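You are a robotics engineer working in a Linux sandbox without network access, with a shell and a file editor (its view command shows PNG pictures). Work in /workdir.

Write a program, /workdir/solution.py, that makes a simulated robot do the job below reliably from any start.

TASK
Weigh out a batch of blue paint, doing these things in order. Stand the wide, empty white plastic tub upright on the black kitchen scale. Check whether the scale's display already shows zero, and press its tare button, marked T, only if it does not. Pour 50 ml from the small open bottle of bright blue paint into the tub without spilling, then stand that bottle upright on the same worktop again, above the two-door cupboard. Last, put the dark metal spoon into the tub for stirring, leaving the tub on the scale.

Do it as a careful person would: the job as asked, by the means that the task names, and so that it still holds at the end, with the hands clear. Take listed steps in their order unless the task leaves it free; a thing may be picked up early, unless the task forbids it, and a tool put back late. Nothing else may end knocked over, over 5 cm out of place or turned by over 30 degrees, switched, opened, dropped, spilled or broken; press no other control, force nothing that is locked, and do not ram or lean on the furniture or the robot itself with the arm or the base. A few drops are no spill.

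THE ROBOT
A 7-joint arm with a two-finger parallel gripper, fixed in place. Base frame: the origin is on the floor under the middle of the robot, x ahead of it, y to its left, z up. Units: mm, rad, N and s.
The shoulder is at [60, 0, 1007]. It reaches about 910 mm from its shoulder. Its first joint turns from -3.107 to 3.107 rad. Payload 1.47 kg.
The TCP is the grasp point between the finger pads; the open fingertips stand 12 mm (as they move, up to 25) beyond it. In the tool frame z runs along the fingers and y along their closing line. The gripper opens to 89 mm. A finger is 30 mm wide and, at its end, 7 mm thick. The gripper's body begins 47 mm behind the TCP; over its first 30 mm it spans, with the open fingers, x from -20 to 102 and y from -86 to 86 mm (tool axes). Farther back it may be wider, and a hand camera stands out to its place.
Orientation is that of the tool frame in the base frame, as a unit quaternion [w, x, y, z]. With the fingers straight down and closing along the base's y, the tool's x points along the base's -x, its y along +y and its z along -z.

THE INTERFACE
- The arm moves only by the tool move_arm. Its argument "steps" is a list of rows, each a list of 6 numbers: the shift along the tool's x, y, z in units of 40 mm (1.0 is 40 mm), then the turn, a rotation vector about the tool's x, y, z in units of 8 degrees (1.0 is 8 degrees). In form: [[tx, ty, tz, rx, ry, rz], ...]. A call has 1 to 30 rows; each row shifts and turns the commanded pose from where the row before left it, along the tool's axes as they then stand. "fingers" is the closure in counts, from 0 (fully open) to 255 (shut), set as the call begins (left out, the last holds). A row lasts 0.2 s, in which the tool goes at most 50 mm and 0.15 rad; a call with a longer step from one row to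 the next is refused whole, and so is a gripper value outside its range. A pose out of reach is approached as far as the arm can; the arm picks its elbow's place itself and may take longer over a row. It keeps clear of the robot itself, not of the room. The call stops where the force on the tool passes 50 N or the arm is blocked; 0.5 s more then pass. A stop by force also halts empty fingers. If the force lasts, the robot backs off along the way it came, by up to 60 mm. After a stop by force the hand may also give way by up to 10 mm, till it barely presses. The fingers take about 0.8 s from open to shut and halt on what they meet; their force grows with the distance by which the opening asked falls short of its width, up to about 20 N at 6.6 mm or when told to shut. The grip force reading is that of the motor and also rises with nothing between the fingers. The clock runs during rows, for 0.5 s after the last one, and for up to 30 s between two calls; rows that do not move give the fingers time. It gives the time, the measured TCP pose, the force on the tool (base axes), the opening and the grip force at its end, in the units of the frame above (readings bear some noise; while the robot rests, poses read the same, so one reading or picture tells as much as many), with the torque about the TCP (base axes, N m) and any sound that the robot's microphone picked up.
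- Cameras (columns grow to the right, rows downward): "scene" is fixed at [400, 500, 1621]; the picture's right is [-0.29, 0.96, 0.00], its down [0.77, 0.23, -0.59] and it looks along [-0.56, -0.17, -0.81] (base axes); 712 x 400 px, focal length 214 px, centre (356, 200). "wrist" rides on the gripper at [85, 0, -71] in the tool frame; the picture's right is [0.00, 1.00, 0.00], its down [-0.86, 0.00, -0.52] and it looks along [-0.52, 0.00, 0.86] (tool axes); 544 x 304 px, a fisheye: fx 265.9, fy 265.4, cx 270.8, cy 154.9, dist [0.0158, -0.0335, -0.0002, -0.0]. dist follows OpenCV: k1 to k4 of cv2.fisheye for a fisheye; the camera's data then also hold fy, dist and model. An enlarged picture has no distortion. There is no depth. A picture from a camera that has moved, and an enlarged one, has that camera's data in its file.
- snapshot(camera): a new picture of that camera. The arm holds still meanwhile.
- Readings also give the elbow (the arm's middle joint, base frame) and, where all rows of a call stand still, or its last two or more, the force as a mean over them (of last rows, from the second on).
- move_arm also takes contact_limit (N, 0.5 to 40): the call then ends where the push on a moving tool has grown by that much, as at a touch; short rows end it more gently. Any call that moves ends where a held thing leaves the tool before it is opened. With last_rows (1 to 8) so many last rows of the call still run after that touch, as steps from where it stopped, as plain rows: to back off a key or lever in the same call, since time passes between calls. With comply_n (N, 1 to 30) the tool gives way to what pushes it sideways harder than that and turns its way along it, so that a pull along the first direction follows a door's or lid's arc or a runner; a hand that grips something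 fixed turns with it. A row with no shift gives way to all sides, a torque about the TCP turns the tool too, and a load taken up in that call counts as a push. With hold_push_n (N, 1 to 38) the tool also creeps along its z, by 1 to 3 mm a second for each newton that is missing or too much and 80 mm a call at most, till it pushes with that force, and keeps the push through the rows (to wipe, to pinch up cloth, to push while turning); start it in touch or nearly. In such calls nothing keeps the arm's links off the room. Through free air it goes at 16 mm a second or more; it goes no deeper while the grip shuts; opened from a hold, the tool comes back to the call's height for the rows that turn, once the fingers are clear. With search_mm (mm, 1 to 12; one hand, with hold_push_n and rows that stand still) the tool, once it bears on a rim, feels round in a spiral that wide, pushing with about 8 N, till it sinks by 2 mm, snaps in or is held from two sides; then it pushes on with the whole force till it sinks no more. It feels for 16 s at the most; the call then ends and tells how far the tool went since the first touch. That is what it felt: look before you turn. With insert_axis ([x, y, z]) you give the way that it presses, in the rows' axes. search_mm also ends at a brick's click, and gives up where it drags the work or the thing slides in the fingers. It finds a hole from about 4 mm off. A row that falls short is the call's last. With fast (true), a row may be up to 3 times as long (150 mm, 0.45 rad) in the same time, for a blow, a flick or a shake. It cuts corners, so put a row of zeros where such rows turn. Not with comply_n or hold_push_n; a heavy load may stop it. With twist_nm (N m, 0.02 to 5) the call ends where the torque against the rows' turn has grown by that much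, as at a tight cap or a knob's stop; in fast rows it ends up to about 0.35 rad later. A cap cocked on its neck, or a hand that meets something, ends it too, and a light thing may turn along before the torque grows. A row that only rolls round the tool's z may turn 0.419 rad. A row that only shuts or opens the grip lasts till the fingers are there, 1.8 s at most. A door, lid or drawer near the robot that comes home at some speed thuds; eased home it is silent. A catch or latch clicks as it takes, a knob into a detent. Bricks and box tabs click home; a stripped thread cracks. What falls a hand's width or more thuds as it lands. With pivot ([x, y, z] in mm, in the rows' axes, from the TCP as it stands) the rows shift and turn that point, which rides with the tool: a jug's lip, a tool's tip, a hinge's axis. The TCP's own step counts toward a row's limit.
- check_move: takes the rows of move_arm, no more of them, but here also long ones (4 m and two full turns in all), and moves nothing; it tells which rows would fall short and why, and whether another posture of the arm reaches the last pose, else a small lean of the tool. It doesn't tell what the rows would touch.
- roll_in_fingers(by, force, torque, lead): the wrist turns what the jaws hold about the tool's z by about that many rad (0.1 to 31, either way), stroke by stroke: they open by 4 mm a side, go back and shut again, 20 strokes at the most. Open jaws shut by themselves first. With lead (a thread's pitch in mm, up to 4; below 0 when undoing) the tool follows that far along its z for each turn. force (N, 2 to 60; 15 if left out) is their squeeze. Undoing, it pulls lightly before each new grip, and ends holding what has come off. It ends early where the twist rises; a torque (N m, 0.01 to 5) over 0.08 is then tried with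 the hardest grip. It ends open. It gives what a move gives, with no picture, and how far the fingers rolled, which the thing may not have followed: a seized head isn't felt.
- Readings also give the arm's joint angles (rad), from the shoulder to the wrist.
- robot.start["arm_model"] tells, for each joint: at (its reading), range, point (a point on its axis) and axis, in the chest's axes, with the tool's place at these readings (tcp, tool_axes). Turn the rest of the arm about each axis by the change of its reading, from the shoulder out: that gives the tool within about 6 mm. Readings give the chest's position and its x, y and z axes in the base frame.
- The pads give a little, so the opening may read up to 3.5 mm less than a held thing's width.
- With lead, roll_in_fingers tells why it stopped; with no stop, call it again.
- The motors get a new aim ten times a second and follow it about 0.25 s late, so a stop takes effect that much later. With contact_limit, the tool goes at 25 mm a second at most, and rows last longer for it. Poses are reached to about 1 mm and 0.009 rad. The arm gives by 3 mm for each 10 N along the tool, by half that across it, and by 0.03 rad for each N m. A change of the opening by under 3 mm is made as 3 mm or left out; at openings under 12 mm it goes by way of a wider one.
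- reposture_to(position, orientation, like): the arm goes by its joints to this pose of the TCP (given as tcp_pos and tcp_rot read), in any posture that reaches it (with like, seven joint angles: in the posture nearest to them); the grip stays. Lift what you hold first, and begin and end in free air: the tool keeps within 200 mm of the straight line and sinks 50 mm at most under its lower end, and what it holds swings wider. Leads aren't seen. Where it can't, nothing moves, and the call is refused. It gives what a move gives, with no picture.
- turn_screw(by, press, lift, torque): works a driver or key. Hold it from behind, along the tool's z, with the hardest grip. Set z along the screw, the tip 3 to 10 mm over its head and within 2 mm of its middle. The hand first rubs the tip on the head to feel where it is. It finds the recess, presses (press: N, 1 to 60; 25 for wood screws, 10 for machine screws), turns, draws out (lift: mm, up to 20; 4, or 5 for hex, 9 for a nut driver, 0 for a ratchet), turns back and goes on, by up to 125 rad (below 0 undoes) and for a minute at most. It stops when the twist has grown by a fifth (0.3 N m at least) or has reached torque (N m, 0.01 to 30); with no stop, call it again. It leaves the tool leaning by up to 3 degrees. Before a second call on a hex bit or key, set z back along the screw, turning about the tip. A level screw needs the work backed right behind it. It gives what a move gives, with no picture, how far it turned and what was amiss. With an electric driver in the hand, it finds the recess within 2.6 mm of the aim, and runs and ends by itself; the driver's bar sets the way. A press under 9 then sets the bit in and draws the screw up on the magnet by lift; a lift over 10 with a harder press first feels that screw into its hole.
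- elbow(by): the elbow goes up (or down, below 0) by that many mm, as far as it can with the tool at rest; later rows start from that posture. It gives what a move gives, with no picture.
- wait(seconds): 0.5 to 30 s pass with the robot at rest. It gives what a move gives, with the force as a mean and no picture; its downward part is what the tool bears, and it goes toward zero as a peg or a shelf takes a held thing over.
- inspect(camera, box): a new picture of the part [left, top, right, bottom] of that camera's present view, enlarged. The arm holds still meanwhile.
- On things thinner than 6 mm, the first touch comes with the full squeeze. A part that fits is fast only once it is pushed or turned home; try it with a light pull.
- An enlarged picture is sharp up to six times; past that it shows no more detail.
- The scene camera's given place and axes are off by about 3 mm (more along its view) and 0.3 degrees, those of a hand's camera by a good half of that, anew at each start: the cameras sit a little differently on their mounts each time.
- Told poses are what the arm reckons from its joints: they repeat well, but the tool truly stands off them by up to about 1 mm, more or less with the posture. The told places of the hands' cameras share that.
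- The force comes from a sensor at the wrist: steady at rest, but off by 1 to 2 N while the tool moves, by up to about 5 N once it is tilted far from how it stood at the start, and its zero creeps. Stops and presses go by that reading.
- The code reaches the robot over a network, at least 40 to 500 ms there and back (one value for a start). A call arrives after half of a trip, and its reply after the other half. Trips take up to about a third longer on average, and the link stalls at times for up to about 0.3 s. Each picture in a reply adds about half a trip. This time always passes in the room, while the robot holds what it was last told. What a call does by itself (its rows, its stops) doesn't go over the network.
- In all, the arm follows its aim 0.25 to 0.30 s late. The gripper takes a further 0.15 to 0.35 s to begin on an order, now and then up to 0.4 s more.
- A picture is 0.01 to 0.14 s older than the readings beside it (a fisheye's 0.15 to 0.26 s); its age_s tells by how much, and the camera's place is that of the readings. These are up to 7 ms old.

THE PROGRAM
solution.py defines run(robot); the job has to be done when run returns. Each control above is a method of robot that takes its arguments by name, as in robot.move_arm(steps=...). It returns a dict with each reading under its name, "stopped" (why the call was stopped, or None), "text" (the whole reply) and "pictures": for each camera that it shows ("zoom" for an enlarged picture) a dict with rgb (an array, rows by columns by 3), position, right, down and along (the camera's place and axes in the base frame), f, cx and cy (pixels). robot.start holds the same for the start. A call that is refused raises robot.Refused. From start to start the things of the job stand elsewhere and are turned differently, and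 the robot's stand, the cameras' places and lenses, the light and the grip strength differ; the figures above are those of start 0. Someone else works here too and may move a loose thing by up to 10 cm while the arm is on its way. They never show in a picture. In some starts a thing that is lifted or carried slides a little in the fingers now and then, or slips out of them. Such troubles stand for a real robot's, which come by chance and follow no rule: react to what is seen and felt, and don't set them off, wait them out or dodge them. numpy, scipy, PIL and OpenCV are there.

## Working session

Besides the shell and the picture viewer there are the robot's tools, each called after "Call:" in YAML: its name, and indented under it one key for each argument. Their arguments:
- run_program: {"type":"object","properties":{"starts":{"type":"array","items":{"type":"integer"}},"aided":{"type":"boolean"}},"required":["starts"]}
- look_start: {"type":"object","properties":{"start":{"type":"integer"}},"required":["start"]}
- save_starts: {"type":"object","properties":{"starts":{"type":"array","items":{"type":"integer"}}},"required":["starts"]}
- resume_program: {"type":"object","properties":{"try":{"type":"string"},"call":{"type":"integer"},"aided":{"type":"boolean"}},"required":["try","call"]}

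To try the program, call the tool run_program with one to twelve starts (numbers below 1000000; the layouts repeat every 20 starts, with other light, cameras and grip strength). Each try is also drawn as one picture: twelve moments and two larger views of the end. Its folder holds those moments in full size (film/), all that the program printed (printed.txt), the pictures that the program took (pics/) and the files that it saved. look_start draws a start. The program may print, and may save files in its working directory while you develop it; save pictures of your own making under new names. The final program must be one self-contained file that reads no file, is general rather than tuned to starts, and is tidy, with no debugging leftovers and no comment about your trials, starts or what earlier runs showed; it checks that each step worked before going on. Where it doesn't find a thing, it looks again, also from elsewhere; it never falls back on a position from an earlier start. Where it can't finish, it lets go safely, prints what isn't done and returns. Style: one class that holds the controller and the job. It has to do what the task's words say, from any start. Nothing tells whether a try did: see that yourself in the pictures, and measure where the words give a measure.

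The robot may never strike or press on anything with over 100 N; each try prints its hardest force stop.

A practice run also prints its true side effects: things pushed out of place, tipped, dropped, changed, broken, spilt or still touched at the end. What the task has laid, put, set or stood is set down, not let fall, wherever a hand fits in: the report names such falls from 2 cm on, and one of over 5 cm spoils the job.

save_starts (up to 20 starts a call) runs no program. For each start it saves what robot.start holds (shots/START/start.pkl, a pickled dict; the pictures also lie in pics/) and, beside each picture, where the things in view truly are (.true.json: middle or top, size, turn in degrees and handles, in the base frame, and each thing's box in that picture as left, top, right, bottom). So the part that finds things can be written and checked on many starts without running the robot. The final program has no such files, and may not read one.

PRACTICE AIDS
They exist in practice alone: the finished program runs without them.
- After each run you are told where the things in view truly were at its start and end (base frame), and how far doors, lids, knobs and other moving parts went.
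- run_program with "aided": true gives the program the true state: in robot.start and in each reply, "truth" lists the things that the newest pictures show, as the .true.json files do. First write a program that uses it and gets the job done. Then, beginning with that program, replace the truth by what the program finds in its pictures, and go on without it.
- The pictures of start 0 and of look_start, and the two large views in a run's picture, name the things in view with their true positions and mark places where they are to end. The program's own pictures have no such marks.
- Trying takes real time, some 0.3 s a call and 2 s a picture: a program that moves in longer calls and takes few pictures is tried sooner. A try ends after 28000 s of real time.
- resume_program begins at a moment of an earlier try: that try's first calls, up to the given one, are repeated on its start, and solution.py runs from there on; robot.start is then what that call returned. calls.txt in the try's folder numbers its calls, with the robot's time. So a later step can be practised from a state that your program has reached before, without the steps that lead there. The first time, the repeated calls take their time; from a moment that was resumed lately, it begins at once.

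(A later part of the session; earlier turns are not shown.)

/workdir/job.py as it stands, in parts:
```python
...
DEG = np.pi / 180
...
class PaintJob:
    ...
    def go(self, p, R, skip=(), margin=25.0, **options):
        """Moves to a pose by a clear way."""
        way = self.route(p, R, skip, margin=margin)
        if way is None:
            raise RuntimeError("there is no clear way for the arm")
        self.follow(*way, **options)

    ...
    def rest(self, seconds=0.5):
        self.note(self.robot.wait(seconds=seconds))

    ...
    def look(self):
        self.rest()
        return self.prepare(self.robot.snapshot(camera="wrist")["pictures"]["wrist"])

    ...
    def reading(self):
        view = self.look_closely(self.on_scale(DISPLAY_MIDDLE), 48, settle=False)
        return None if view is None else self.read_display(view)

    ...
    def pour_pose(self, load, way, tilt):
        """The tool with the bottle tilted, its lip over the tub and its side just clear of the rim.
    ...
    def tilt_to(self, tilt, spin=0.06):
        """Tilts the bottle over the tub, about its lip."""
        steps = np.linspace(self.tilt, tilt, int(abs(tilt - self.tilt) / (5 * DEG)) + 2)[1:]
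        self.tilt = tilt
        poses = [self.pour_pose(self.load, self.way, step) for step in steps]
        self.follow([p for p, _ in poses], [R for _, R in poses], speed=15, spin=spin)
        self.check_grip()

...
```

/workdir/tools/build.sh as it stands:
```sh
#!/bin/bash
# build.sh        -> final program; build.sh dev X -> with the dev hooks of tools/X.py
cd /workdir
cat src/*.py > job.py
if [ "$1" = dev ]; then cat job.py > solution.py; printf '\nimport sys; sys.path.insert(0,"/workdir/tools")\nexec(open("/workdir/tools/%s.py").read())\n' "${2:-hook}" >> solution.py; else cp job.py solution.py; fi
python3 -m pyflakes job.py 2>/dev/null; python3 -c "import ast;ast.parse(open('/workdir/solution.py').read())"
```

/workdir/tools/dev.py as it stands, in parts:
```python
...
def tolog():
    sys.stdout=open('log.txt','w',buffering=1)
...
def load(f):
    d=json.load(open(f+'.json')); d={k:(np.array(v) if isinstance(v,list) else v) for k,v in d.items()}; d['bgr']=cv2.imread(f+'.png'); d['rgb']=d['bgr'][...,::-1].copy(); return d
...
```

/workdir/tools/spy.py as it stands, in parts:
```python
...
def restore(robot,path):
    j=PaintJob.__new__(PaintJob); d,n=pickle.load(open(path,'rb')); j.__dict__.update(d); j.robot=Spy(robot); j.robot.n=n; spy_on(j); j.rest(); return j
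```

```bash
cd /workdir && cat src/d_job.py; cat tools/spy.py; cat tools/cal.py
```

```text
    # ------------------------------------------------------------------ picking up and setting down

    def reach_for(self, name, plan, opening):
        """Brings the open hand to a thing, looking at it again from close by until it is where it was thought.

        plan() gives a ranking and the batches of the poses to look from and to grip at.
        """
        for _ in range(5):
            if name not in self.things:
                self.survey([name])
            if abs(self.opening - opening) > 4:
                self.set_fingers(opening)
            place, yaw = self.things[name]
            ranking, lookout, grip = plan()
            choice = self.go_to_best(ranking, lookout)
            if not self.find(name, [self.look()], place, 120):
                del self.things[name]
                continue
            moved, turned = self.things[name][0] - place, wrap(self.things[name][1] - yaw)
            if np.linalg.norm(moved) < 12 and abs(turned) < 8 * DEG:
                about = turn(UP, turned)
                return place + moved + about @ (grip[0][choice] - place), about @ grip[1][choice]
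        raise RuntimeError(f"the {name} does not stay where it was seen")

    def close_in(self, p, R, back):
        """Moves straight on to a pose from that far behind it, ready to stop at a touch."""
        self.follow(p - R[:, 2] * back, R, speed=20)
        self.follow(p, R, speed=5, contact_limit=6)

    def take(self, name, points, widths, **more):
        """Shuts the fingers on a thing, which from then on rides with the tool."""
        self.set_fingers(0)
        if not widths[0] < self.opening < widths[1]:
            raise RuntimeError(f"the fingers did not shut on the {name}")
        place, _ = self.things.pop(name)
        self.load = dict(more, name=name, points=(points - self.p) @ self.R, foot=(place - self.p) @ self.R,
                         widths=widths, home=(self.p, self.R))

    def holds(self):
        return self.load is not None and self.load["widths"][0] < self.opening < self.load["widths"][1]

    def check_grip(self):
        if not self.holds():
            raise RuntimeError(f"the {self.load['name']} has left the fingers")

    def set_down(self, p, R, opening, back):
        """Lowers what is held until it stands, with the tool near a pose, lets go and draws back."""
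        self.follow(p + UP * min(14, self.p[2] - p[2]), R, speed=5, contact_limit=4)
        if not self.touch(p - UP * 12 - self.p, 3, speed=2):
            raise RuntimeError(f"the {self.load['name']} met nothing to stand on")
        self.let_go(opening, back)

    def let_go(self, opening, back):
        load, self.load = self.load, None
        place = self.p + self.R @ load["foot"]
        self.set_fingers(opening)
        self.shift(-self.R[:, 2] * back, speed=14)
        self.things[load["name"]] = (place, 0.0)

    # ------------------------------------------------------------------ the tub

    @staticmethod
    def rim_pinch(place, side, flip):
        """The tool with its fingers astride the tub's leaning wall, on one side of the rim."""
        lean = turn(unit(side + np.pi / 2), 6 * DEG)
        return (place + unit(side) * (TUB_RIM - 3) + UP * (TUB_HEIGHT - 12),
                lean @ tool_axes(side + flip * np.pi / 2, np.pi / 2))

    def plan_tub_grip(self):
        side, flip = combinations(np.arange(0, 360, 15) * DEG, [-1, 1])
        p, R = self.rim_pinch(self.things["tub"][0], side, flip)
        lookout = (p - R[..., 2] * 75, R)
        cost = 15 * np.abs(wrap(side - self.things["scale"][1] + np.pi / 2))
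        return self.rank([lookout, (p, R)], cost, self.hand_points(RIM_OPENING), ["tub"]), lookout, (p, R)

    def tub_is_on_pan(self):
        return np.linalg.norm(self.things["tub"][0] - self.things["scale"][0]) < 18

    def stand_tub_on_scale(self):
        if self.tub_is_on_pan():
            return
        self.close_in(*self.reach_for("tub", self.plan_tub_grip, RIM_OPENING), back=40)
        place = self.things["tub"][0]
        self.take("tub", self.tub_points(place), (1.5, 14), opening=RIM_OPENING)
        upright, side = self.R, bearing(self.p - place)
        self.shift(UP * (self.things["scale"][0][2] + 24 - place[2]), speed=8)
        self.check_grip()
        for _ in range(4):
            pan, yaw = self.things["scale"]
            off = np.arange(-180, 180, 15) * DEG
            R = turn(UP, yaw - np.pi / 2 + off - side) @ upright
            p = pan - R @ self.load["foot"]
            above = (p + UP * 24, R)
            ranking = self.rank([above, (p, R)], 40 * off ** 2, self.moving_points(), ["scale"])
            choice = self.go_to_best(ranking, above, margin=18, speed=22)
            self.check_grip()
            if self.find("scale", [self.look()], pan, 120) and np.linalg.norm(self.things["scale"][0] - pan) > 12:
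                continue
            break
        self.set_down(p[choice], R[choice], RIM_OPENING, back=75)
        if not (self.find("tub", [self.look()], pan, 60) and self.tub_is_on_pan()):
            raise RuntimeError("the tub is not seen standing on the pan")

    # ------------------------------------------------------------------ the scale

    def face_display(self, aside):
        """Moves the hand camera over the scale's display, or that far to its right."""
        heading, pitch, height = combinations(np.arange(-60, 61, 30) * DEG, [45 * DEG, 60 * DEG], [270, 320])
        R = tool_axes(self.things["scale"][1] + np.pi / 2 + heading, pitch)
        p = self.on_scale(np.add(DISPLAY_MIDDLE, (aside, -35))) + UP * height[:, None] - R @ self.lens_place
        cost = np.where(self.display_margin(p, R, self.opening) > 8, 0.3 * height + 20 * np.abs(heading), np.inf)
        self.go_to_best(self.rank([(p, R)], cost, self.moving_points(), least=20), (p, R))

    def weigh(self):
        """The grams on the display, read with the empty hand from one place after another."""
        for aside in (0, 80, -80):
            self.face_display(aside)
            if self.find("scale", [self.look()], self.things["scale"][0], 120):
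                grams = self.steady_reading()
                if grams is not None:
                    return grams
        raise RuntimeError("the display cannot be read")

    def steady_reading(self):
        """The grams on the display once they have stopped changing, or None if they cannot be read."""
        readings = [self.reading()]
        while len(readings) < 8 and (len(readings) < 2 or readings[-1] != readings[-2]):
            self.rest(1.0)
            readings.append(self.reading())
        return readings[-1]

    def reading(self):
        view = self.look_closely(self.on_scale(DISPLAY_MIDDLE), 48, settle=False)
        return None if view is None else self.read_display(view)

    def press_tare(self):
        button = self.on_scale(BUTTON_MIDDLE) + UP * BUTTON_HEIGHT
        away, lean, flip = combinations(np.arange(-60, 61, 20) * DEG, [14 * DEG, 22 * DEG], [-1, 1])
        away = away + bearing(button - self.things["tub"][0])
        R = turn(unit(away + np.pi / 2), lean) @ tool_axes(away + flip * np.pi / 2, np.pi / 2)
        p = button - unit(away) * 5 - R[..., 2] * self.fingertip(0) + UP * 7 * np.sin(lean)[:, None]
        before = (p - R[..., 2] * 90 + UP * 10, R)
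        self.set_fingers(0)
        choice = self.go_to_best(self.rank([before, (p, R)], 40 * lean, self.moving_points(), ["scale"]), before)
        seen = self.things["scale"]
        if self.find("scale", [self.look()], seen[0], 120) and np.linalg.norm(self.things["scale"][0] - seen[0]) > 12:
            return
        self.follow(p[choice] + self.on_scale(BUTTON_MIDDLE) - self.on_scale(BUTTON_MIDDLE, seen) + UP * 10,
                    R[choice], speed=15)
        self.touch(-UP * 18, 6, speed=2)
        self.follow([self.p + UP * 12, before[0][choice]], [self.R, R[choice]], speed=15)

    def zero_scale(self):
        for _ in range(3):
            if self.weigh() == 0:
                return
            self.press_tare()
        if self.weigh() != 0:
            raise RuntimeError("the display does not show zero")

    # ------------------------------------------------------------------ the paint

    def pour_pose(self, load, way, tilt):
        """The tool with the bottle tilted, its lip over the tub and its side just clear of the rim.

        A way of pouring is the azimuth that the mouth tips toward, by how much that
        is to the left of the hand's own, and an extra height.
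        """
        toward, sideways, extra = way
        axes = turn(unit(toward + np.pi / 2), tilt + np.zeros_like(toward)) @ turn(UP, toward - sideways)
        to_rim, bulge = TUB_RIM - LIP_SHORT, BOTTLE_BODY - BOTTLE_MOUTH
        sine, cosine = np.maximum(np.sin(tilt), 1e-3), np.maximum(np.cos(tilt), 0)
        below = np.minimum((to_rim * cosine + bulge) / sine, BOTTLE_HEIGHT * cosine + bulge * sine + 8)
        lip = (self.things["tub"][0] - unit(toward) * LIP_SHORT
               + UP * np.asarray(TUB_HEIGHT + 15 + below + extra)[..., None])
        foot = lip - apply(axes, UP * BOTTLE_HEIGHT + unit(sideways) * BOTTLE_MOUTH)
        R = axes @ load["axes"].T
        return foot - R @ load["foot"], R

    def plan_pour(self, load, start=None):
        """Ranks the ways of pouring in which the hand camera has the display in view: ranking, ways."""
        ways = combinations(np.arange(0, 360, 12) * DEG, np.arange(-75, 76, 15) * DEG, [0, 20])
        poses = [self.pour_pose(load, ways, tilt * DEG) for tilt in (0, 20, 40, 58, 74, 90)]
        margin = np.min([self.display_margin(p, R, 2 * BOTTLE_BODY, [load["points"]]) for p, R in poses[3:]], 0)
        cost = np.where(margin > 0, 600 / (margin.clip(0, 30) + 6) + ways[2] + 15 * np.abs(ways[1]), np.inf)
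        points = np.concatenate([self.hand_points(2 * BOTTLE_BODY), load["points"]])
        return self.rank(poses, cost, points, start=start, least=9), ways

    def plan_bottle_grip(self):
        """Ranks grips from the side, the camera underneath, together with the pour that each allows."""
        place = self.things["bottle"][0]
        heading, pitch = combinations(np.arange(-110, 111, 10) * DEG, [35 * DEG, 46 * DEG])
        awkward, heading = 6 * heading ** 2, heading + self.azimuth_of(place)
        R = tool_axes(heading, pitch, np.pi)
        p = place + UP * np.interp(pitch, [35 * DEG, 46 * DEG], [67, 57])[:, None]
        lookout = (p - R[..., 2] * 90 + UP * 20, R)
        grips = self.rank([lookout, (p - R[..., 2] * 45, R), (p, R), (p + UP * 40, R)], awkward,
                          self.hand_points(BOTTLE_OPENING), ["bottle", "worktop"])
        pours, ranking = {}, []
        standing = self.things.pop("bottle")
        for cost, choice, first, last in grips:
            kind = (pitch[choice], last[6] > 0)
            if kind not in pours:
                load = {"foot": (place - p[choice]) @ R[choice], "axes": R[choice].T @ turn(UP, heading[choice]),
                        "points": (self.bottle_points(place) - p[choice]) @ R[choice]}
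                pours[kind] = self.plan_pour(load, (p[choice] + UP * 40, R[choice], last))[0]
            if pours[kind]:
                ranking.append((cost + pours[kind][0][0], choice, first, last))
        self.things["bottle"] = standing
        return sorted(ranking, key=lambda entry: entry[0]), lookout, (p, R)

    def take_bottle(self):
        self.close_in(*self.reach_for("bottle", self.plan_bottle_grip, BOTTLE_OPENING), back=55)
        axes = self.R.T @ turn(UP, bearing(self.R[:, 2]))
        self.take("bottle", self.bottle_points(self.things["bottle"][0]), (43, 54), opening=BOTTLE_OPENING, axes=axes)
        self.shift(UP * 35, speed=8)
        self.check_grip()

    def tilt_to(self, tilt, spin=0.06):
        """Tilts the bottle over the tub, about its lip."""
        steps = np.linspace(self.tilt, tilt, int(abs(tilt - self.tilt) / (5 * DEG)) + 2)[1:]
        self.tilt = tilt
        poses = [self.pour_pose(self.load, self.way, step) for step in steps]
        self.follow([p for p, _ in poses], [R for _, R in poses], speed=15, spin=spin)
        self.check_grip()

    def bring_bottle_to_tub(self):
        ranking, ways = self.plan_pour(self.load)
        choice = self.go_to_best(ranking, self.pour_pose(self.load, ways, 0.0), speed=20, spin=0.08)
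        self.way, self.tilt = [option[choice] for option in ways], 0.0
        self.check_grip()

    def put_back(self):
        """Stands what is held where it was taken from."""
        p, R = self.load["home"]
        self.go(p + UP * 35, R, margin=20, speed=20, spin=0.08)
        self.check_grip()
        self.set_down(p, R, self.load["opening"], back=90)

    # ------------------------------------------------------------------ the spoon

    def plan_spoon_grip(self):
        """Ranks pinches of the handle from above, the hand leaning a little toward the handle's end."""
        place, yaw = self.things["spoon"]
        lean, roll = np.array([[12, 20, 5, 24], [180, 180, 180, 0]]) * DEG
        R = tool_axes(np.full(4, yaw + np.pi), np.pi / 2 - lean, roll)
        p = (place + unit(yaw) * SPOON_GRIP - R[..., 2] * self.fingertip(SPOON_OPENING)
             + UP * 10 * np.sin(lean)[:, None])
        lookout = (p + UP * 90 - unit(yaw) * np.where(roll == 0, 75, 15)[:, None], R)
        ranking = self.rank([lookout, (p + UP * 40, R), (p, R)], np.array([0.0, 10, 15, 40]),
                            self.hand_points(SPOON_OPENING), ["worktop"])
        return ranking, lookout, (p, R)

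    def take_spoon(self):
        p, R = self.reach_for("spoon", self.plan_spoon_grip, SPOON_OPENING)
        self.follow([p + UP * 40, p + UP * 14], [R, R], speed=15)
        if not self.touch(-UP * 22, 3, speed=2):
            raise RuntimeError("the fingers did not meet the worktop beside the spoon")
        self.shift(UP * 2.5)
        place, yaw = self.things["spoon"]
        axes = turn(UP, yaw)
        outline = self.box_points([[(-SPOON_HALF, -20, 0), (-15, 20, 12)], [(-15, 0, 4), (SPOON_HALF, 0, 4)]])
        self.take("spoon", outline @ axes.T + place, (4, 18), opening=SPOON_OPENING, axes=self.R.T @ axes)
        self.shift(UP * 40, speed=8)
        self.check_grip()

    def stand_spoon_in_tub(self):
        """Lowers the spoon steeply, bowl first, until it touches the tub's bottom, and lets it lean on the wall."""
        handle, slope = combinations(np.arange(0, 360, 15) * DEG, [58 * DEG, 66 * DEG])
        axes = turn(UP, handle) @ turn([0, -1, 0], slope)
        R = axes @ self.load["axes"].T
        tip = self.load["foot"] + self.load["axes"] @ [-SPOON_HALF, 0, 9]
        p = self.things["tub"][0] - unit(handle) * 24 + UP * 5 - R @ tip
        above = (p + UP * (TUB_HEIGHT + 30), R)
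        ranking = self.rank([above, (p + UP * 60, R), (p, R)], 20 * slope, self.hand_points(SPOON_OPENING, False))
        choice = self.go_to_best(ranking, above, speed=22, spin=0.09)
        self.check_grip()
        self.follow(p[choice] + UP * 30, R[choice], speed=10, contact_limit=3)
        self.touch(-UP * 30, 2, speed=2)
        self.load = None
        self.set_fingers(SPOON_OPENING - 6)
        self.follow([self.p - self.R[:, 2] * 25 + UP * 15, self.p - self.R[:, 2] * 40 + UP * 110], [self.R] * 2, speed=12)
from dev import tolog, truth, json
import pickle, traceback, time as _time
np.set_printoptions(precision=2,suppress=True,linewidth=200)
NAMES={'tub':'rinse tub','scale':'kitchen scale pan','bottle':'cyan paint bottle','spoon':'old spoon'}
TRUE={}
class Spy:
    def __init__(s,r): s._r=r; s.start=r.start; s.Refused=r.Refused; s.n=0
    def __getattr__(s,k):
        f=getattr(s._r,k)
        def g(**kw):
            s.n+=1
            try: o=f(**kw)
            except s.Refused as e: print('  #%d'%s.n,k,'REFUSED',e); raise
            TRUE.update(truth(o))
            if k=='move_arm':
                print('  #%d t%.1f'%(s.n,o['time']),len(kw['steps']),{a:b for a,b in kw.items() if a!='steps'} or '',o['tcp_pos'],'op',o['opening'],'q',np.round(o['joint angles'],1),o['stopped'] and ('STOP '+o['stopped'][:90]) or '',o.get('heard') or '')
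            if k=='check_move' and 'would fall short' in o['text']: print('  CHECK',o['text'][:200])
            return o
        return g
def spy_on(j):
    f=j.find
    def find(name,*a):
        r=f(name,*a); tt=TRUE.get(NAMES[name]); e=''
        if r and tt:
            p,y=j.things[name]; e='err %s'%(p[:2]-np.array(tt.get('centre',tt.get('top')))[:2]).round(1)+(' yaw %.1f'%(wrap(y-tt['yaw']*DEG)/DEG) if name in('scale','spoon') else '')+(' tilt %s'%tt['tilt'] if tt.get('tilt') else '')
        print('FIND',name,len(a[0]),'%.2f'%j.last_score,r and j.things[name][0].round(1),e,'lvl %.1f'%j.level if name=='bottle' and r else '')
        return r
    j.find=find
    for m in ('survey','stand_tub_on_scale','weigh','press_tare','take_bottle','bring_bottle_to_tub','put_back','take_spoon','stand_spoon_in_tub','recover','pour'):
        if hasattr(j,m):
            def w(*a,_f=getattr(j,m),_m=m,**k):
                print('==',_m,a,'call',j.robot.n,'t',j.time); r=_f(*a,**k)
                if r is not None: print('== ->',r)
                return r
            setattr(j,m,w)
def dump(j,name):
    pickle.dump(({k:v for k,v in j.__dict__.items() if k!='robot' and not callable(v)},j.robot.n),open(name+'.pkl','wb')); print('STATE',name,'call',j.robot.n)
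def restore(robot,path):
    j=PaintJob.__new__(PaintJob); d,n=pickle.load(open(path,'rb')); j.__dict__.update(d); j.robot=Spy(robot); j.robot.n=n; spy_on(j); j.rest(); return j
exec(open('/workdir/tools/spy.py').read())
def run(robot):
    tolog(); j=PaintJob(Spy(robot)); spy_on(j)
    def hold(a,n,spin=.06,w=.5):
        j.tilt_to(a*DEG,spin); out=[]
        for k in range(n):
            r=j.reading(); out.append('%.1f:%s'%(j.time,r)); j.rest(w)
        print('TILT',a,' '.join(out))
    try:
        j.survey(['tub','bottle','scale','spoon'])
        j.stand_tub_on_scale(); j.zero_scale()
        j.go_to_station(j.azimuth_of(j.things['bottle'][0]))
        j.take_bottle(); dump(j,'lifted'); j.bring_bottle_to_tub(); j.look(); j.tilt_to(55*DEG); dump(j,'tilted')
        hold(76,8); hold(76,10,w=4)
        for a in (74,72,70,66,60,50): hold(a,4)
        hold(80,8); hold(50,5,spin=.1)
        hold(95,10,w=4); hold(50,5,spin=.1)
        j.tilt_to(0.); j.look()
        j.put_back(); j.find('bottle',[j.look()],j.things['bottle'][0],100)
        j.go_to_station(j.azimuth_of(j.things['spoon'][0])); dump(j,'spoon')
        j.take_spoon(); j.look(); j.stand_spoon_in_tub(); j.look(); j.weigh()
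    except Exception: traceback.print_exc(file=sys.stdout); j.look()
```

```bash
cd /workdir && cat tools/cal2.py tools/dev.py; ls runs/014_start0 runs/015_start0 | head -40; grep -n "TILT\|STATE\|==" runs/014_start0/log.txt; cat runs/015_start0/log.txt | tail -30
```

```text
exec(open('/workdir/tools/spy.py').read())
def run(robot):
    tolog(); j=restore(robot,'/workdir/runs/014_start0/lifted.pkl')
    d,_=pickle.load(open('/workdir/runs/014_start0/tilted.pkl','rb')); j.way=d['way']; j.tilt=0.
    j.things['tub']=(np.array([420,400,850.]),0.)
    p,R=j.pour_pose(j.load,j.way,0.); j.things.pop('tub'); j.go(p,R); j.things['tub']=(np.array([420,400,850.]),0.)
    j.tilt_to(76*DEG); j.rest(20); j.tilt_to(95*DEG); j.rest(26); j.rest(26); j.tilt_to(0.); j.look()
import numpy as np, os, sys, time, pickle, cv2
from scipy.spatial.transform import Rotation as Rot
np.set_printoptions(precision=2,suppress=True,linewidth=200)
def quatR(q): return Rot.from_quat([q[1],q[2],q[3],q[0]]).as_matrix()
def Rquat(R):
    q=Rot.from_matrix(R).as_quat(); return [float(q[3]),float(q[0]),float(q[1]),float(q[2])]
def rot(ax,a): ax=np.array(ax,float); return Rot.from_rotvec(ax/np.linalg.norm(ax)*a).as_matrix()
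def down(yaw):
    x=np.array([np.cos(yaw),np.sin(yaw),0]); z=np.array([0,0,-1.]); return np.c_[x,np.cross(z,x),z]
def side(az,al,s=1):
    f=np.array([np.cos(az),np.sin(az),0]); a=np.array([0,0,1.])
    z=f*np.cos(al)-a*np.sin(al); x=s*(a*np.cos(al)+f*np.sin(al)); return np.c_[x,np.cross(z,x),z]
def proj(pic,P):
    d=np.atleast_2d(P)-pic['position']; c=np.c_[d@pic['right'],d@pic['down'],d@pic['along']]
    if pic.get('model')=='fisheye':
        r=np.hypot(c[:,0],c[:,1])+1e-9; t=np.arctan2(r,c[:,2]); k=pic['dist']
        td=t*(1+k[0]*t**2+k[1]*t**4+k[2]*t**6+k[3]*t**8)
        return np.c_[pic['cx']+pic['f']*td*c[:,0]/r,pic['cy']+pic['fy']*td*c[:,1]/r]
    return np.c_[pic['cx']+pic['f']*c[:,0]/c[:,2],pic['cy']+pic['f']*c[:,1]/c[:,2]]
class C:
    def __init__(s,robot):
        s.r=robot; s.take(robot.start); s.scene=robot.start.get('pictures',{}).get('scene')
    def take(s,o):
        s.o=o; s.p=np.array(o['tcp_pos'],float); s.R=quatR(o['tcp_rot']); return o
    def rows(s,poses,step=35,turn=0.12):
        rows=[];pc=s.p;Rc=s.R
        for p,R in poses:
            p=np.array(p,float); rv=Rot.from_matrix(Rc.T@R).as_rotvec(); d=p-pc
            n=int(max(1,np.ceil(np.linalg.norm(d)/step),np.ceil(np.linalg.norm(rv)/turn)))
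            for i in range(n):
                rows.append([float(v) for v in list(Rc.T@d/n/40)+list(rv/n/np.radians(8))]); Rc=Rc@Rot.from_rotvec(rv/n).as_matrix()
            pc=p
        return rows
    def path(s,poses,step=35,turn=0.12,still=0,**kw):
        rows=s.rows(poses,step,turn)+[[0]*6]*still
        for i in range(0,len(rows),30):
            o=s.take(s.r.move_arm(steps=rows[i:i+30],**kw))
            if o['stopped']: break
        p,R=poses[-1]
        print('t',o['time'],'go',np.array(p),'err',s.p-p,np.degrees(Rot.from_matrix(s.R@R.T).as_rotvec()),o['stopped'],'F',o['force'],'op',o['opening'],o['finger_force'],'q',o['joint angles'])
        return o
    def go(s,p,R=None,**kw): return s.path([(p,s.R if R is None else R)],**kw)
    def grip(s,n,rows=5):
        o=s.take(s.r.move_arm(steps=[[0]*6]*rows,fingers=n)); print('grip',n,o['opening'],o['finger_force'],o['tcp_pos'],o.get('mean force')); return o
    def zoom(s,cam,P,rad):
        if cam=='scene': pic=s.scene
        else:
            pic=dict(position=s.p+s.R@[85,0,-71],right=s.R@[0,1,0],down=s.R@[-.857,0,-.515],along=s.R@[-.515,0,.857],f=265.9,fy=265.4,cx=270.8,cy=154.9,dist=[0.0158,-0.0335,-0.0002,0],model='fisheye')
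        u=proj(pic,P)[0]; h=rad*pic['f']/np.linalg.norm(P-pic['position'])
        W,H=(712,400) if cam=='scene' else (544,304)
        box=[int(np.clip(u[0]-h,0,W-10)),int(np.clip(u[1]-h,0,H-10)),int(np.clip(u[0]+h,10,W)),int(np.clip(u[1]+h,10,H))]
        return s.r.inspect(camera=cam,box=box)['pictures']['zoom']
def truth(o): return {t['name']:t for t in o.get('truth',[])}
def tolog():
    sys.stdout=open('log.txt','w',buffering=1)
D=np.radians
def U(a): return np.array([np.cos(a),np.sin(a),0.])
Z=np.array([0,0,1.])
import json
def load(f):
    d=json.load(open(f+'.json')); d={k:(np.array(v) if isinstance(v,list) else v) for k,v in d.items()}; d['bgr']=cv2.imread(f+'.png'); d['rgb']=d['bgr'][...,::-1].copy(); return d
def rectify(pic,o,ex,ey,nx,ny):
    X,Y=np.meshgrid(np.arange(nx),np.arange(ny)); P=o+X.reshape(-1,1)*ex+Y.reshape(-1,1)*ey
    uv=proj(pic,P).astype(np.float32).reshape(ny,nx,2)
    return cv2.remap(pic['bgr'],uv[...,0]-.5,uv[...,1]-.5,cv2.INTER_CUBIC)
runs/014_start0:
calls.txt
film
film.png
lifted.pkl
log.txt
pics
printed.txt
solution.py
spoon.pkl
tilted.pkl

runs/015_start0:
calls.txt
film
film.png
log.txt
pics
printed.txt
solution.py
1:== survey (['tub', 'bottle', 'scale', 'spoon'],) call 0 t 0.0
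16:== stand_tub_on_scale () call 41 t 51.7
20:== survey (['tub'],) call 46 t 70.1
36:== weigh () call 95 t 138.8
39:== -> 35
40:== press_tare () call 102 t 147.7
47:== weigh () call 110 t 166.7
50:== -> 0
52:== take_bottle () call 119 t 181.8
61:STATE lifted call 129
62:== bring_bottle_to_tub () call 129 t 205.3
65:STATE tilted call 134
67:TILT 76 220.2:13 221.8:24 223.3:30 224.9:33 226.5:36 228.0:38 229.6:40 231.2:41
69:TILT 76 233.9:44 239.0:38 244.0:40 249.1:41 254.2:41 259.2:42 264.3:42 269.4:43 274.4:43 279.5:43
71:TILT 74 285.7:43 287.3:43 288.9:43 290.5:43
73:TILT 72 293.2:43 294.8:43 296.4:43 298.0:43
75:TILT 70 300.7:43 302.3:43 303.9:43 305.4:43
77:TILT 66 308.4:43 309.9:43 311.5:43 313.1:43
79:TILT 60 316.1:52 317.6:43 319.2:43 320.8:43
81:TILT 50 323.9:43 325.5:43 327.1:43 328.7:43
83:TILT 80 333.4:48 335.0:57 336.6:60 338.2:62 339.8:63 341.3:65 342.9:66 344.5:67
85:TILT 50 348.6:60 350.2:60 351.8:60 353.4:60 355.0:60
87:TILT 95 360.8:97 365.8:None 370.9:None 376.0:None 381.1:None 386.2:None 391.2:None 396.3:None 401.4:None 406.5:None
89:TILT 50 414.5:None 416.0:None 417.6:None 419.2:None 420.7:None
91:== put_back () call 289 t 427.8
100:STATE spoon call 299
101:== take_spoon () call 299 t 455.3
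110:== stand_spoon_in_tub () call 311 t 478.2
117:== weigh () call 320 t 506.4
  #131 t215.2 13  [387.1, 400.3, 1079.3] op 46.4 q [ 1.3 -0.3 -0.3  2.4 -1.3  0.5 -1.7]  
  #132 t221.2 26  [349.4, 400.8, 1028.3] op 46.8 q [ 1.9  0.2 -1.3  1.9  0.8  1.4 -3. ]  
  #134 t244.4 9  [354.4, 400.0, 1034.9] op 46.4 q [ 1.4  0.4 -1.1  1.7  1.   1.9 -3. ]  
  #137 t304.5 30  [387.0, 400.6, 1078.7] op 46.4 q [ 1.3 -0.3 -0.3  2.4 -1.3  0.4 -1.7]  
  #138 t305.4 1  [387.2, 400.5, 1079.6] op 46.4 q [ 1.3 -0.3 -0.3  2.4 -1.3  0.4 -1.7]  
```

```bash
cd /workdir && sed -n 95,260p runs/014_start0/calls.txt | cut -c1-110
```

```text
95 143.7 s move_arm
96 144.9 s wait
97 145.1 s snapshot
98 145.8 s inspect
99 147.7 s wait
100 147.9 s inspect
101 150.6 s move_arm
102 150.9 s check_move
103 156.3 s move_arm
104 157.5 s wait
105 157.7 s snapshot
106 160.9 s move_arm
107 163.9 s move_arm
108 166.7 s move_arm
109 167.0 s check_move
110 172.3 s move_arm
111 173.5 s wait
112 173.7 s snapshot
113 174.4 s inspect
114 176.3 s wait
115 176.4 s inspect
116 179.4 s move_arm
117 181.8 s reposture_to
118 184.7 s move_arm
119 185.7 s check_move
120 192.4 s move_arm
121 193.5 s move_arm
122 194.7 s wait
123 194.9 s snapshot
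124 196.6 s move_arm
125 200.1 s move_arm
126 203.0 s move_arm
127 205.3 s move_arm
128 205.9 s check_move
129 211.2 s move_arm
130 212.4 s wait
131 212.6 s snapshot
132 217.4 s move_arm
133 220.2 s move_arm
134 220.4 s inspect
135 221.8 s wait
136 221.9 s inspect
137 223.3 s wait
138 223.5 s inspect
139 224.9 s wait
140 225.1 s inspect
141 226.5 s wait
142 226.6 s inspect
143 228.0 s wait
144 228.2 s inspect
145 229.6 s wait
146 229.8 s inspect
147 231.2 s wait
148 231.3 s inspect
149 232.7 s wait
150 233.9 s move_arm
151 234.1 s inspect
152 239.0 s wait
153 239.1 s inspect
154 244.0 s wait
155 244.2 s inspect
156 249.1 s wait
157 249.3 s inspect
158 254.2 s wait
159 254.3 s inspect
160 259.2 s wait
161 259.4 s inspect
162 264.3 s wait
163 264.5 s inspect
164 269.4 s wait
165 269.6 s inspect
166 274.4 s wait
167 274.6 s inspect
168 279.5 s wait
169 279.7 s inspect
170 284.6 s wait
171 285.7 s move_arm
172 285.9 s inspect
173 287.3 s wait
174 287.5 s inspect
175 288.9 s wait
176 289.1 s inspect
177 290.5 s wait
178 290.7 s inspect
179 292.1 s wait
180 293.2 s move_arm
181 293.4 s inspect
182 294.8 s wait
183 294.9 s inspect
184 296.4 s wait
185 296.6 s inspect
186 298.0 s wait
187 298.1 s inspect
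188 299.6 s wait
189 300.7 s move_arm
190 300.9 s inspect
191 302.3 s wait
192 302.4 s inspect
193 303.9 s wait
194 304.0 s inspect
195 305.4 s wait
196 305.6 s inspect
197 307.0 s wait
198 308.4 s move_arm
199 308.6 s inspect
200 309.9 s wait
201 310.1 s inspect
202 311.5 s wait
203 311.7 s inspect
204 313.1 s wait
205 313.3 s inspect
206 314.7 s wait
207 316.1 s move_arm
208 316.2 s inspect
209 317.6 s wait
210 317.8 s inspect
211 319.2 s wait
212 319.4 s inspect
213 320.8 s wait
214 321.0 s inspect
215 322.4 s wait
216 323.9 s move_arm
217 324.1 s inspect
218 325.5 s wait
219 325.7 s inspect
220 327.1 s wait
221 327.3 s inspect
222 328.7 s wait
223 328.9 s inspect
224 330.3 s wait
225 333.4 s move_arm
226 333.6 s inspect
227 335.0 s wait
228 335.2 s inspect
229 336.6 s wait
230 336.8 s inspect
231 338.2 s wait
232 338.4 s inspect
233 339.8 s wait
234 339.9 s inspect
235 341.3 s wait
236 341.5 s inspect
237 342.9 s wait
238 343.1 s inspect
239 344.5 s wait
240 344.7 s inspect
241 346.1 s wait
242 348.6 s move_arm
243 348.8 s inspect
244 350.2 s wait
245 350.4 s inspect
246 351.8 s wait
247 352.0 s inspect
248 353.4 s wait
249 353.6 s inspect
250 355.0 s wait
251 355.2 s inspect
252 356.6 s wait
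253 360.8 s move_arm
254 360.9 s inspect
255 365.8 s wait
256 366.0 s inspect
257 370.9 s wait
258 371.1 s inspect
259 376.0 s wait
260 376.2 s inspect
```

```bash
cd /workdir && cat > tools/cal3.py <<'E'
exec(open('/workdir/tools/spy.py').read())
def run(robot):
    tolog(); j=restore(robot,'/workdir/runs/014_start0/tilted.pkl'); j.tilt=50*DEG
    print(j.reading()); j.tilt_to(0.); j.look(); print(j.p)
    real=j.things['tub']
    j.things['tub']=(np.array([420,400,850.]),0.)
    p,R=j.pour_pose(j.load,j.way,0.); j.things['tub']=real; j.go(p,R); j.things['tub']=(np.array([420,400,850.]),0.)
    j.tilt_to(76*DEG); j.rest(20); j.tilt_to(95*DEG); j.rest(26); j.rest(26); j.tilt_to(0.); j.look()
E
tools/build.sh dev cal3
```

```text
(no output)
```

Call:
resume_program:
  try: "014_start0"
  call: 252
  aided: true

```text
start 0: the program crashed; ended at 420 s after 10 calls; force stops 0; side effects: bottle cyan tipped; spilled 60 ml or g; bottle cyan is still touched; something was spilt; picture: runs/016_start0/film.png
truly, at the start (base frame, mm): rinse tub middle [296.0, 346.0, 930.0], turned -66.0 degrees; kitchen scale pan top [213.0, 619.0, 888.0], turned -45.0 degrees; kitchen scale tare button middle [178.0, 506.0, 889.0], slid to -0.0 (shut 0.0, open 2.0); cyan paint bottle middle [366.0, 462.0, 930.0], turned -11.0 degrees; paint cupboard worktop top [480.0, 380.0, 870.0], turned -45.0 degrees; old spoon middle [548.0, 85.0, 873.0], turned -106.0 degrees
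truly, at the end (base frame, mm): rinse tub middle [210.0, 622.0, 948.0], turned -65.0 degrees; kitchen scale pan top [213.0, 619.0, 888.0], turned -45.0 degrees; kitchen scale tare button middle [178.0, 506.0, 889.0], slid to -0.0 (shut 0.0, open 2.0); cyan paint bottle middle [347.0, 401.0, 1034.0], turned -127.0 degrees; paint cupboard worktop top [480.0, 380.0, 870.0], turned -45.0 degrees; white squeeze bottle middle [497.0, 521.0, 955.0], turned -45.0 degrees; kitchen scale middle [200.0, 606.0, 879.0], turned -45.0 degrees; mixing cup middle [106.0, 728.0, 917.0], turned 45.0 degrees
truly, parts that move: kitchen scale tare button slides from 0 (shut) to 2 (open) mm: -0 at the start, -0 to -0 on the way, -0 at the end
Traceback (most recent call last):
  File "<string>", line 8, in run
  File "solution.py", line 443, in rest
    self.note(self.robot.wait(seconds=seconds))
              ~~~~~~~~~~~~~~~^^^^^^^^^^^^^^^^^
  File "<string>", line 12, in g
Refused: the controller broke the call off; the robot may have moved
```

```bash
cd /workdir && cat runs/016_start0/log.txt; tail -12 runs/016_start0/calls.txt; cat runs/016_start0/printed.txt | tail; tail -12 runs/015_start0/calls.txt
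```

```text
60
  #137 t361.9 18  [178.4, 623.0, 1117.3] op 46.4 q [ 1.6  0.2  0.1  1.7 -1.   1.  -1.6]  
[ 178.4  623.  1117.5]
  #140 t366.8 13  [386.0, 399.5, 1080.1] op 46.4 q [ 1.3 -0.4 -0.3  2.4 -1.3  0.5 -1.7]  
  #141 t372.7 26  [349.7, 400.2, 1028.6] op 46.4 q [ 1.9  0.1 -1.3  1.9  0.7  1.4 -3. ]  
  #143 t395.9 9  [354.1, 400.4, 1034.2] op 46.4 q [ 1.4  0.4 -1.1  1.7  1.   1.9 -3. ]  
  #144 wait REFUSED the controller broke the call off; the robot may have moved
250 354.4 s wait
251 354.6 s inspect
252 356.0 s wait
253 357.2 s wait
254 357.4 s inspect
255 361.9 s move_arm
256 363.1 s wait
257 363.3 s snapshot
258 366.8 s move_arm
259 372.7 s move_arm
260 393.4 s wait
261 395.9 s move_arm
  File "solution.py", line 443, in rest
    self.note(self.robot.wait(seconds=seconds))
              ~~~~~~~~~~~~~~~^^^^^^^^^^^^^^^^^
  File "<string>", line 12, in g
    return self._answer()
           ~~~~~~~~~~~~^^
Refused: the controller broke the call off; the robot may have moved
129 210.6 s move_arm
130 211.8 s wait
131 215.2 s move_arm
132 221.2 s move_arm
133 241.9 s wait
134 244.4 s move_arm
135 271.1 s wait
136 297.8 s wait
137 304.5 s move_arm
138 305.4 s move_arm
139 306.6 s wait
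140 306.8 s snapshot
```

View /workdir/runs/016_start0/film.png

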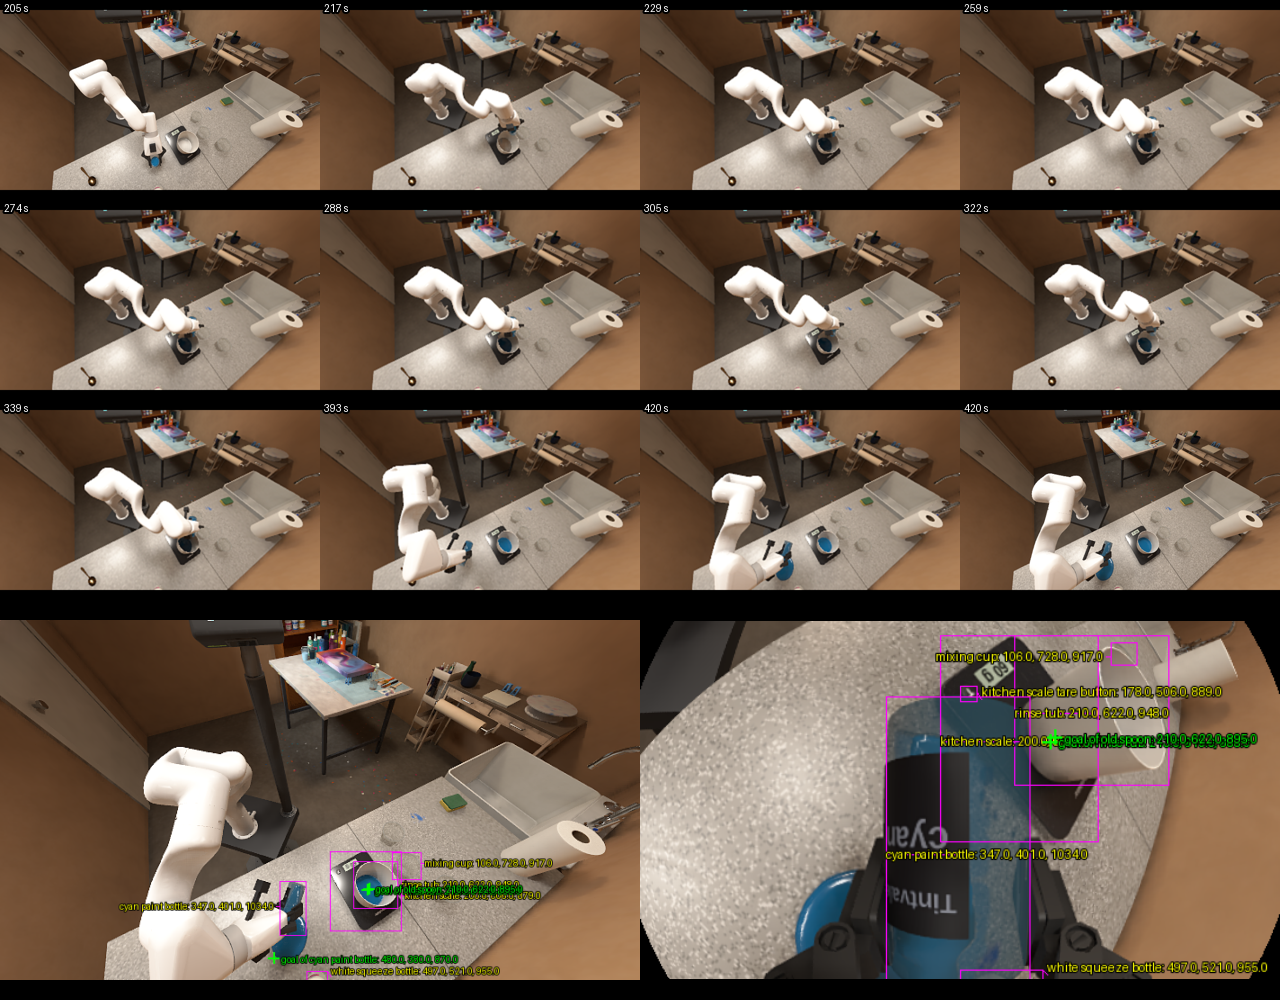

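```bash
cd /workdir
sed -n 92,125p runs/014_start0/log.txt | cut -c1-170
cat > /tmp/t7.py <<'E'
import json,glob,numpy as np
for n in range(20):
    T={}
    for f in glob.glob(f'/workdir/shots/{n}/**/*.true.json',recursive=True):
        d=json.load(open(f)); d=d if isinstance(d,list) else d.get('things',d)
        for t in d: T[t['name']]=t
    if 'paint cupboard worktop' not in T: print(n,'-',list(T)); continue
    w=T['paint cupboard worktop']; c=np.array(w.get('top',w.get('centre'))[:2]); a=np.radians(w['yaw']); M=np.array([[np.cos(a),np.sin(a)],[-np.sin(a),np.cos(a)]])
    print(n,w['size'][:2],{k.split()[-1]+k[0]:tuple((M@(np.array(t.get('centre',t.get('top'))[:2])-c)).round().astype(int).tolist()) for k,t in T.items() if k in('cyan paint bottle','rinse tub','kitchen scale pan','old spoon') or 'cup' in k.split() or 'squeeze' in k})
E
python3 /tmp/t7.py
```

```text
  #290 t433.7 23  [365.9, 460.6, 971.7] op 46.4 q [ 1.3 -0.  -0.3  2.3 -1.6  0.5 -1.2]  
  #291 t436.0 8 {'contact_limit': 4} [365.2, 461.8, 950.9] op 46.4 q [ 1.3  0.  -0.3  2.3 -1.7  0.5 -1.1]  
  #292 t438.9 16 {'contact_limit': 3} [365.4, 462.1, 936.9] op 46.4 q [ 1.3  0.1 -0.3  2.3 -1.7  0.5 -1. ] STOP stopped in row 11: the force on the tool changed by as muc
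  #293 t441.5 6 {'fingers': 43} [365.4, 462.1, 936.8] op 73.6 q [ 1.3  0.1 -0.3  2.3 -1.7  0.5 -1. ]  
  #294 t444.2 10  [299.5, 429.3, 988.1] op 73.6 q [ 1.4 -0.2 -0.2  2.5 -1.5  0.6 -1.2]  
FIND bottle 1 0.00 False  
  #297 t452.4 30  [244.4, 331.6, 1230.6] op 73.6 q [ 1.  -0.8  0.   2.3  0.   0.9 -0. ]  
  #298 t453.4 1  [244.5, 331.7, 1230.1] op 73.6 q [ 1.  -0.8  0.   2.3  0.   0.9 -0. ]  
STATE spoon call 299
== take_spoon () call 299 t 455.3
  #300 t457.8 6 {'fingers': 152} [434.7, 65.8, 1230.0] op 35.5 q [ 0.2 -0.8  0.   2.3  0.   0.9 -0. ]  
  #302 t463.6 24  [536.0, 52.3, 982.4] op 35.5 q [-0.4 -0.   0.4  2.   0.2  1.1  1.8]  
FIND spoon 1 0.76 [547.5  82.5 870. ] err [-0.5 -2.5] yaw 0.0 tilt 4 
  #305 t468.2 9  [533.6, 35.4, 907.4] op 35.5 q [-0.4  0.1  0.4  2.2  0.2  0.9  1.7]  
  #306 t470.8 14 {'contact_limit': 3} [534.5, 35.3, 896.8] op 36.0 q [-0.4  0.1  0.4  2.2  0.2  0.8  1.7] STOP stopped in row 9: the force on the tool changed by as much 
  #307 t471.9 2  [534.3, 35.1, 898.9] op 35.5 q [-0.4  0.1  0.4  2.2  0.2  0.8  1.7]  
  #308 t474.5 6 {'fingers': 255} [533.4, 35.1, 899.1] op 13.2 q [-0.4  0.1  0.4  2.2  0.2  0.8  1.7]  
  #309 t477.0 9  [533.9, 35.4, 939.4] op 13.2 q [-0.4  0.   0.4  2.1  0.2  1.   1.7]  
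== stand_spoon_in_tub () call 311 t 478.2
  #313 t485.6 30  [409.3, 482.6, 1140.4] op 13.2 q [ 0.7  0.5  0.7  1.1 -0.9  1.7  1.7]  
  #314 t488.9 13  [222.1, 625.4, 1166.8] op 13.2 q [ 1.   0.5  0.8  1.3 -1.3  1.5  1.6]  
  #315 t494.8 15 {'contact_limit': 3} [220.7, 625.3, 1046.4] op 13.2 q [ 1.   0.5  0.8  1.6 -1.3  1.4  1.8]  
  #316 t499.1 18 {'contact_limit': 2} [221.0, 625.3, 1017.2] op 13.2 q [ 1.   0.5  0.8  1.6 -1.3  1.4  1.9]  
  #317 t501.5 6 {'fingers': 169} [221.0, 625.3, 1017.2] op 30.0 q [ 1.   0.5  0.8  1.6 -1.3  1.4  1.9]  
  #318 t505.2 15  [189.3, 616.8, 1150.7] op 30.0 q [ 1.1  0.4  0.8  1.4 -1.3  1.6  1.7]  
== weigh () call 320 t 506.4
  #322 t509.7 10  [88.2, 494.6, 1053.6] op 30.0 q [ 0.8 -0.3  0.8  2.2 -0.2  0.8  0.9]  
FIND scale 1 0.88 [213.4 618.7 888. ] err [ 0.4 -0.3] yaw -0.0 
  #329 t515.9 4  [144.3, 437.1, 1053.1] op 30.0 q [ 0.9 -0.5  0.5  2.4 -0.1  0.8  0.7]  
FIND scale 1 0.89 [212.4 619.7 888. ] err [-0.6  0.7] yaw -0.0 
  #336 t523.2 9  [30.1, 552.2, 1054.7] op 30.0 q [ 0.8  0.   1.   1.9 -0.6  1.   1.3]  
FIND scale 1 0.88 [213.4 618.7 888. ] err [ 0.4 -0.3] yaw -0.0 
Traceback (most recent call last):
  File "<string>", line 21, in run
0 [892.0, 560.0] {'tubr': (-106, -154), 'pank': (-358, -20), 'bottlec': (-139, -23), 'spoono': (257, -161)}
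1 [892.0, 560.0] {'tubr': (-158, -235), 'pank': (-253, -20), 'bottlec': (243, -250), 'spoono': (360, -124)}
2 [892.0, 560.0] {'tubr': (-178, -226), 'pank': (-292, -19), 'bottlec': (-136, 28), 'spoono': (151, -211), 'bottlew': (-22, 112)}
3 - ['rinse tub', 'kitchen scale pan', 'kitchen scale tare button', 'cyan paint bottle', 'old spoon']
4 [892.0, 560.0] {'tubr': (163, -67), 'pank': (-37, -20), 'bottlec': (369, -24), 'spoono': (366, -220)}
5 [892.0, 560.0] {'tubr': (44, -48), 'pank': (-162, -21), 'bottlec': (198, -16), 'spoono': (373, -27), 'bottlew': (107, 112)}
6 [892.0, 560.0] {'tubr': (-168, -24), 'pank': (-365, -20), 'bottlec': (-61, -205), 'spoono': (226, -91), 'bottlew': (-95, 112)}
7 [892.0, 560.0] {'tubr': (94, -108), 'pank': (-87, -20), 'bottlec': (366, -133), 'spoono': (297, -267), 'bottlew': (183, 112)}
8 - []
9 [892.0, 560.0] {'tubr': (-50, -216), 'pank': (-221, -101), 'bottlec': (-71, -45), 'spoono': (205, -134)}
10 [892.0, 560.0] {'tubr': (-116, -116), 'pank': (-355, -20), 'bottlec': (175, -149), 'spoono': (-139, -269)}
11 [892.0, 560.0] {'tubr': (-98, -54), 'pank': (-298, -21), 'bottlec': (55, -106), 'spoono': (203, -112)}
12 [892.0, 560.0] {'tubr': (182, -146), 'pank': (-38, -20), 'bottlec': (157, 107), 'spoono': (388, -161)}
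13 [892.0, 560.0] {'tubr': (-105, -35), 'pank': (-313, -19), 'bottlec': (75, 31), 'spoono': (36, -220)}
14 [892.0, 560.0] {'tubr': (-60, -200), 'pank': (-269, -20), 'bottlec': (54, -120), 'spoono': (140, 13)}
15 [892.0, 560.0] {'tubr': (-82, -113), 'pank': (-335, -20), 'bottlec': (-170, 56), 'spoono': (202, -162)}
16 [892.0, 560.0] {'tubr': (128, -207), 'pank': (-172, -21), 'bottlec': (342, -63), 'spoono': (98, -39)}
17 - ['rinse tub', 'kitchen scale pan', 'kitchen scale tare button', 'cyan paint bottle', 'old spoon', 'white nozzle cap', 'kitchen scale']
18 [892.0, 560.0] {'tubr': (153, -105), 'pank': (-46, -19), 'bottlec': (104, 57), 'spoono': (368, -202)}
19 - ['rinse tub', 'kitchen scale pan', 'kitchen scale tare button', 'cyan paint bottle', 'old spoon', 'white nozzle tip', 'white nozzle cap', 'white squeeze bottle', 'white bottle cap', 'kitchen scale', 'white paint bottle']
```

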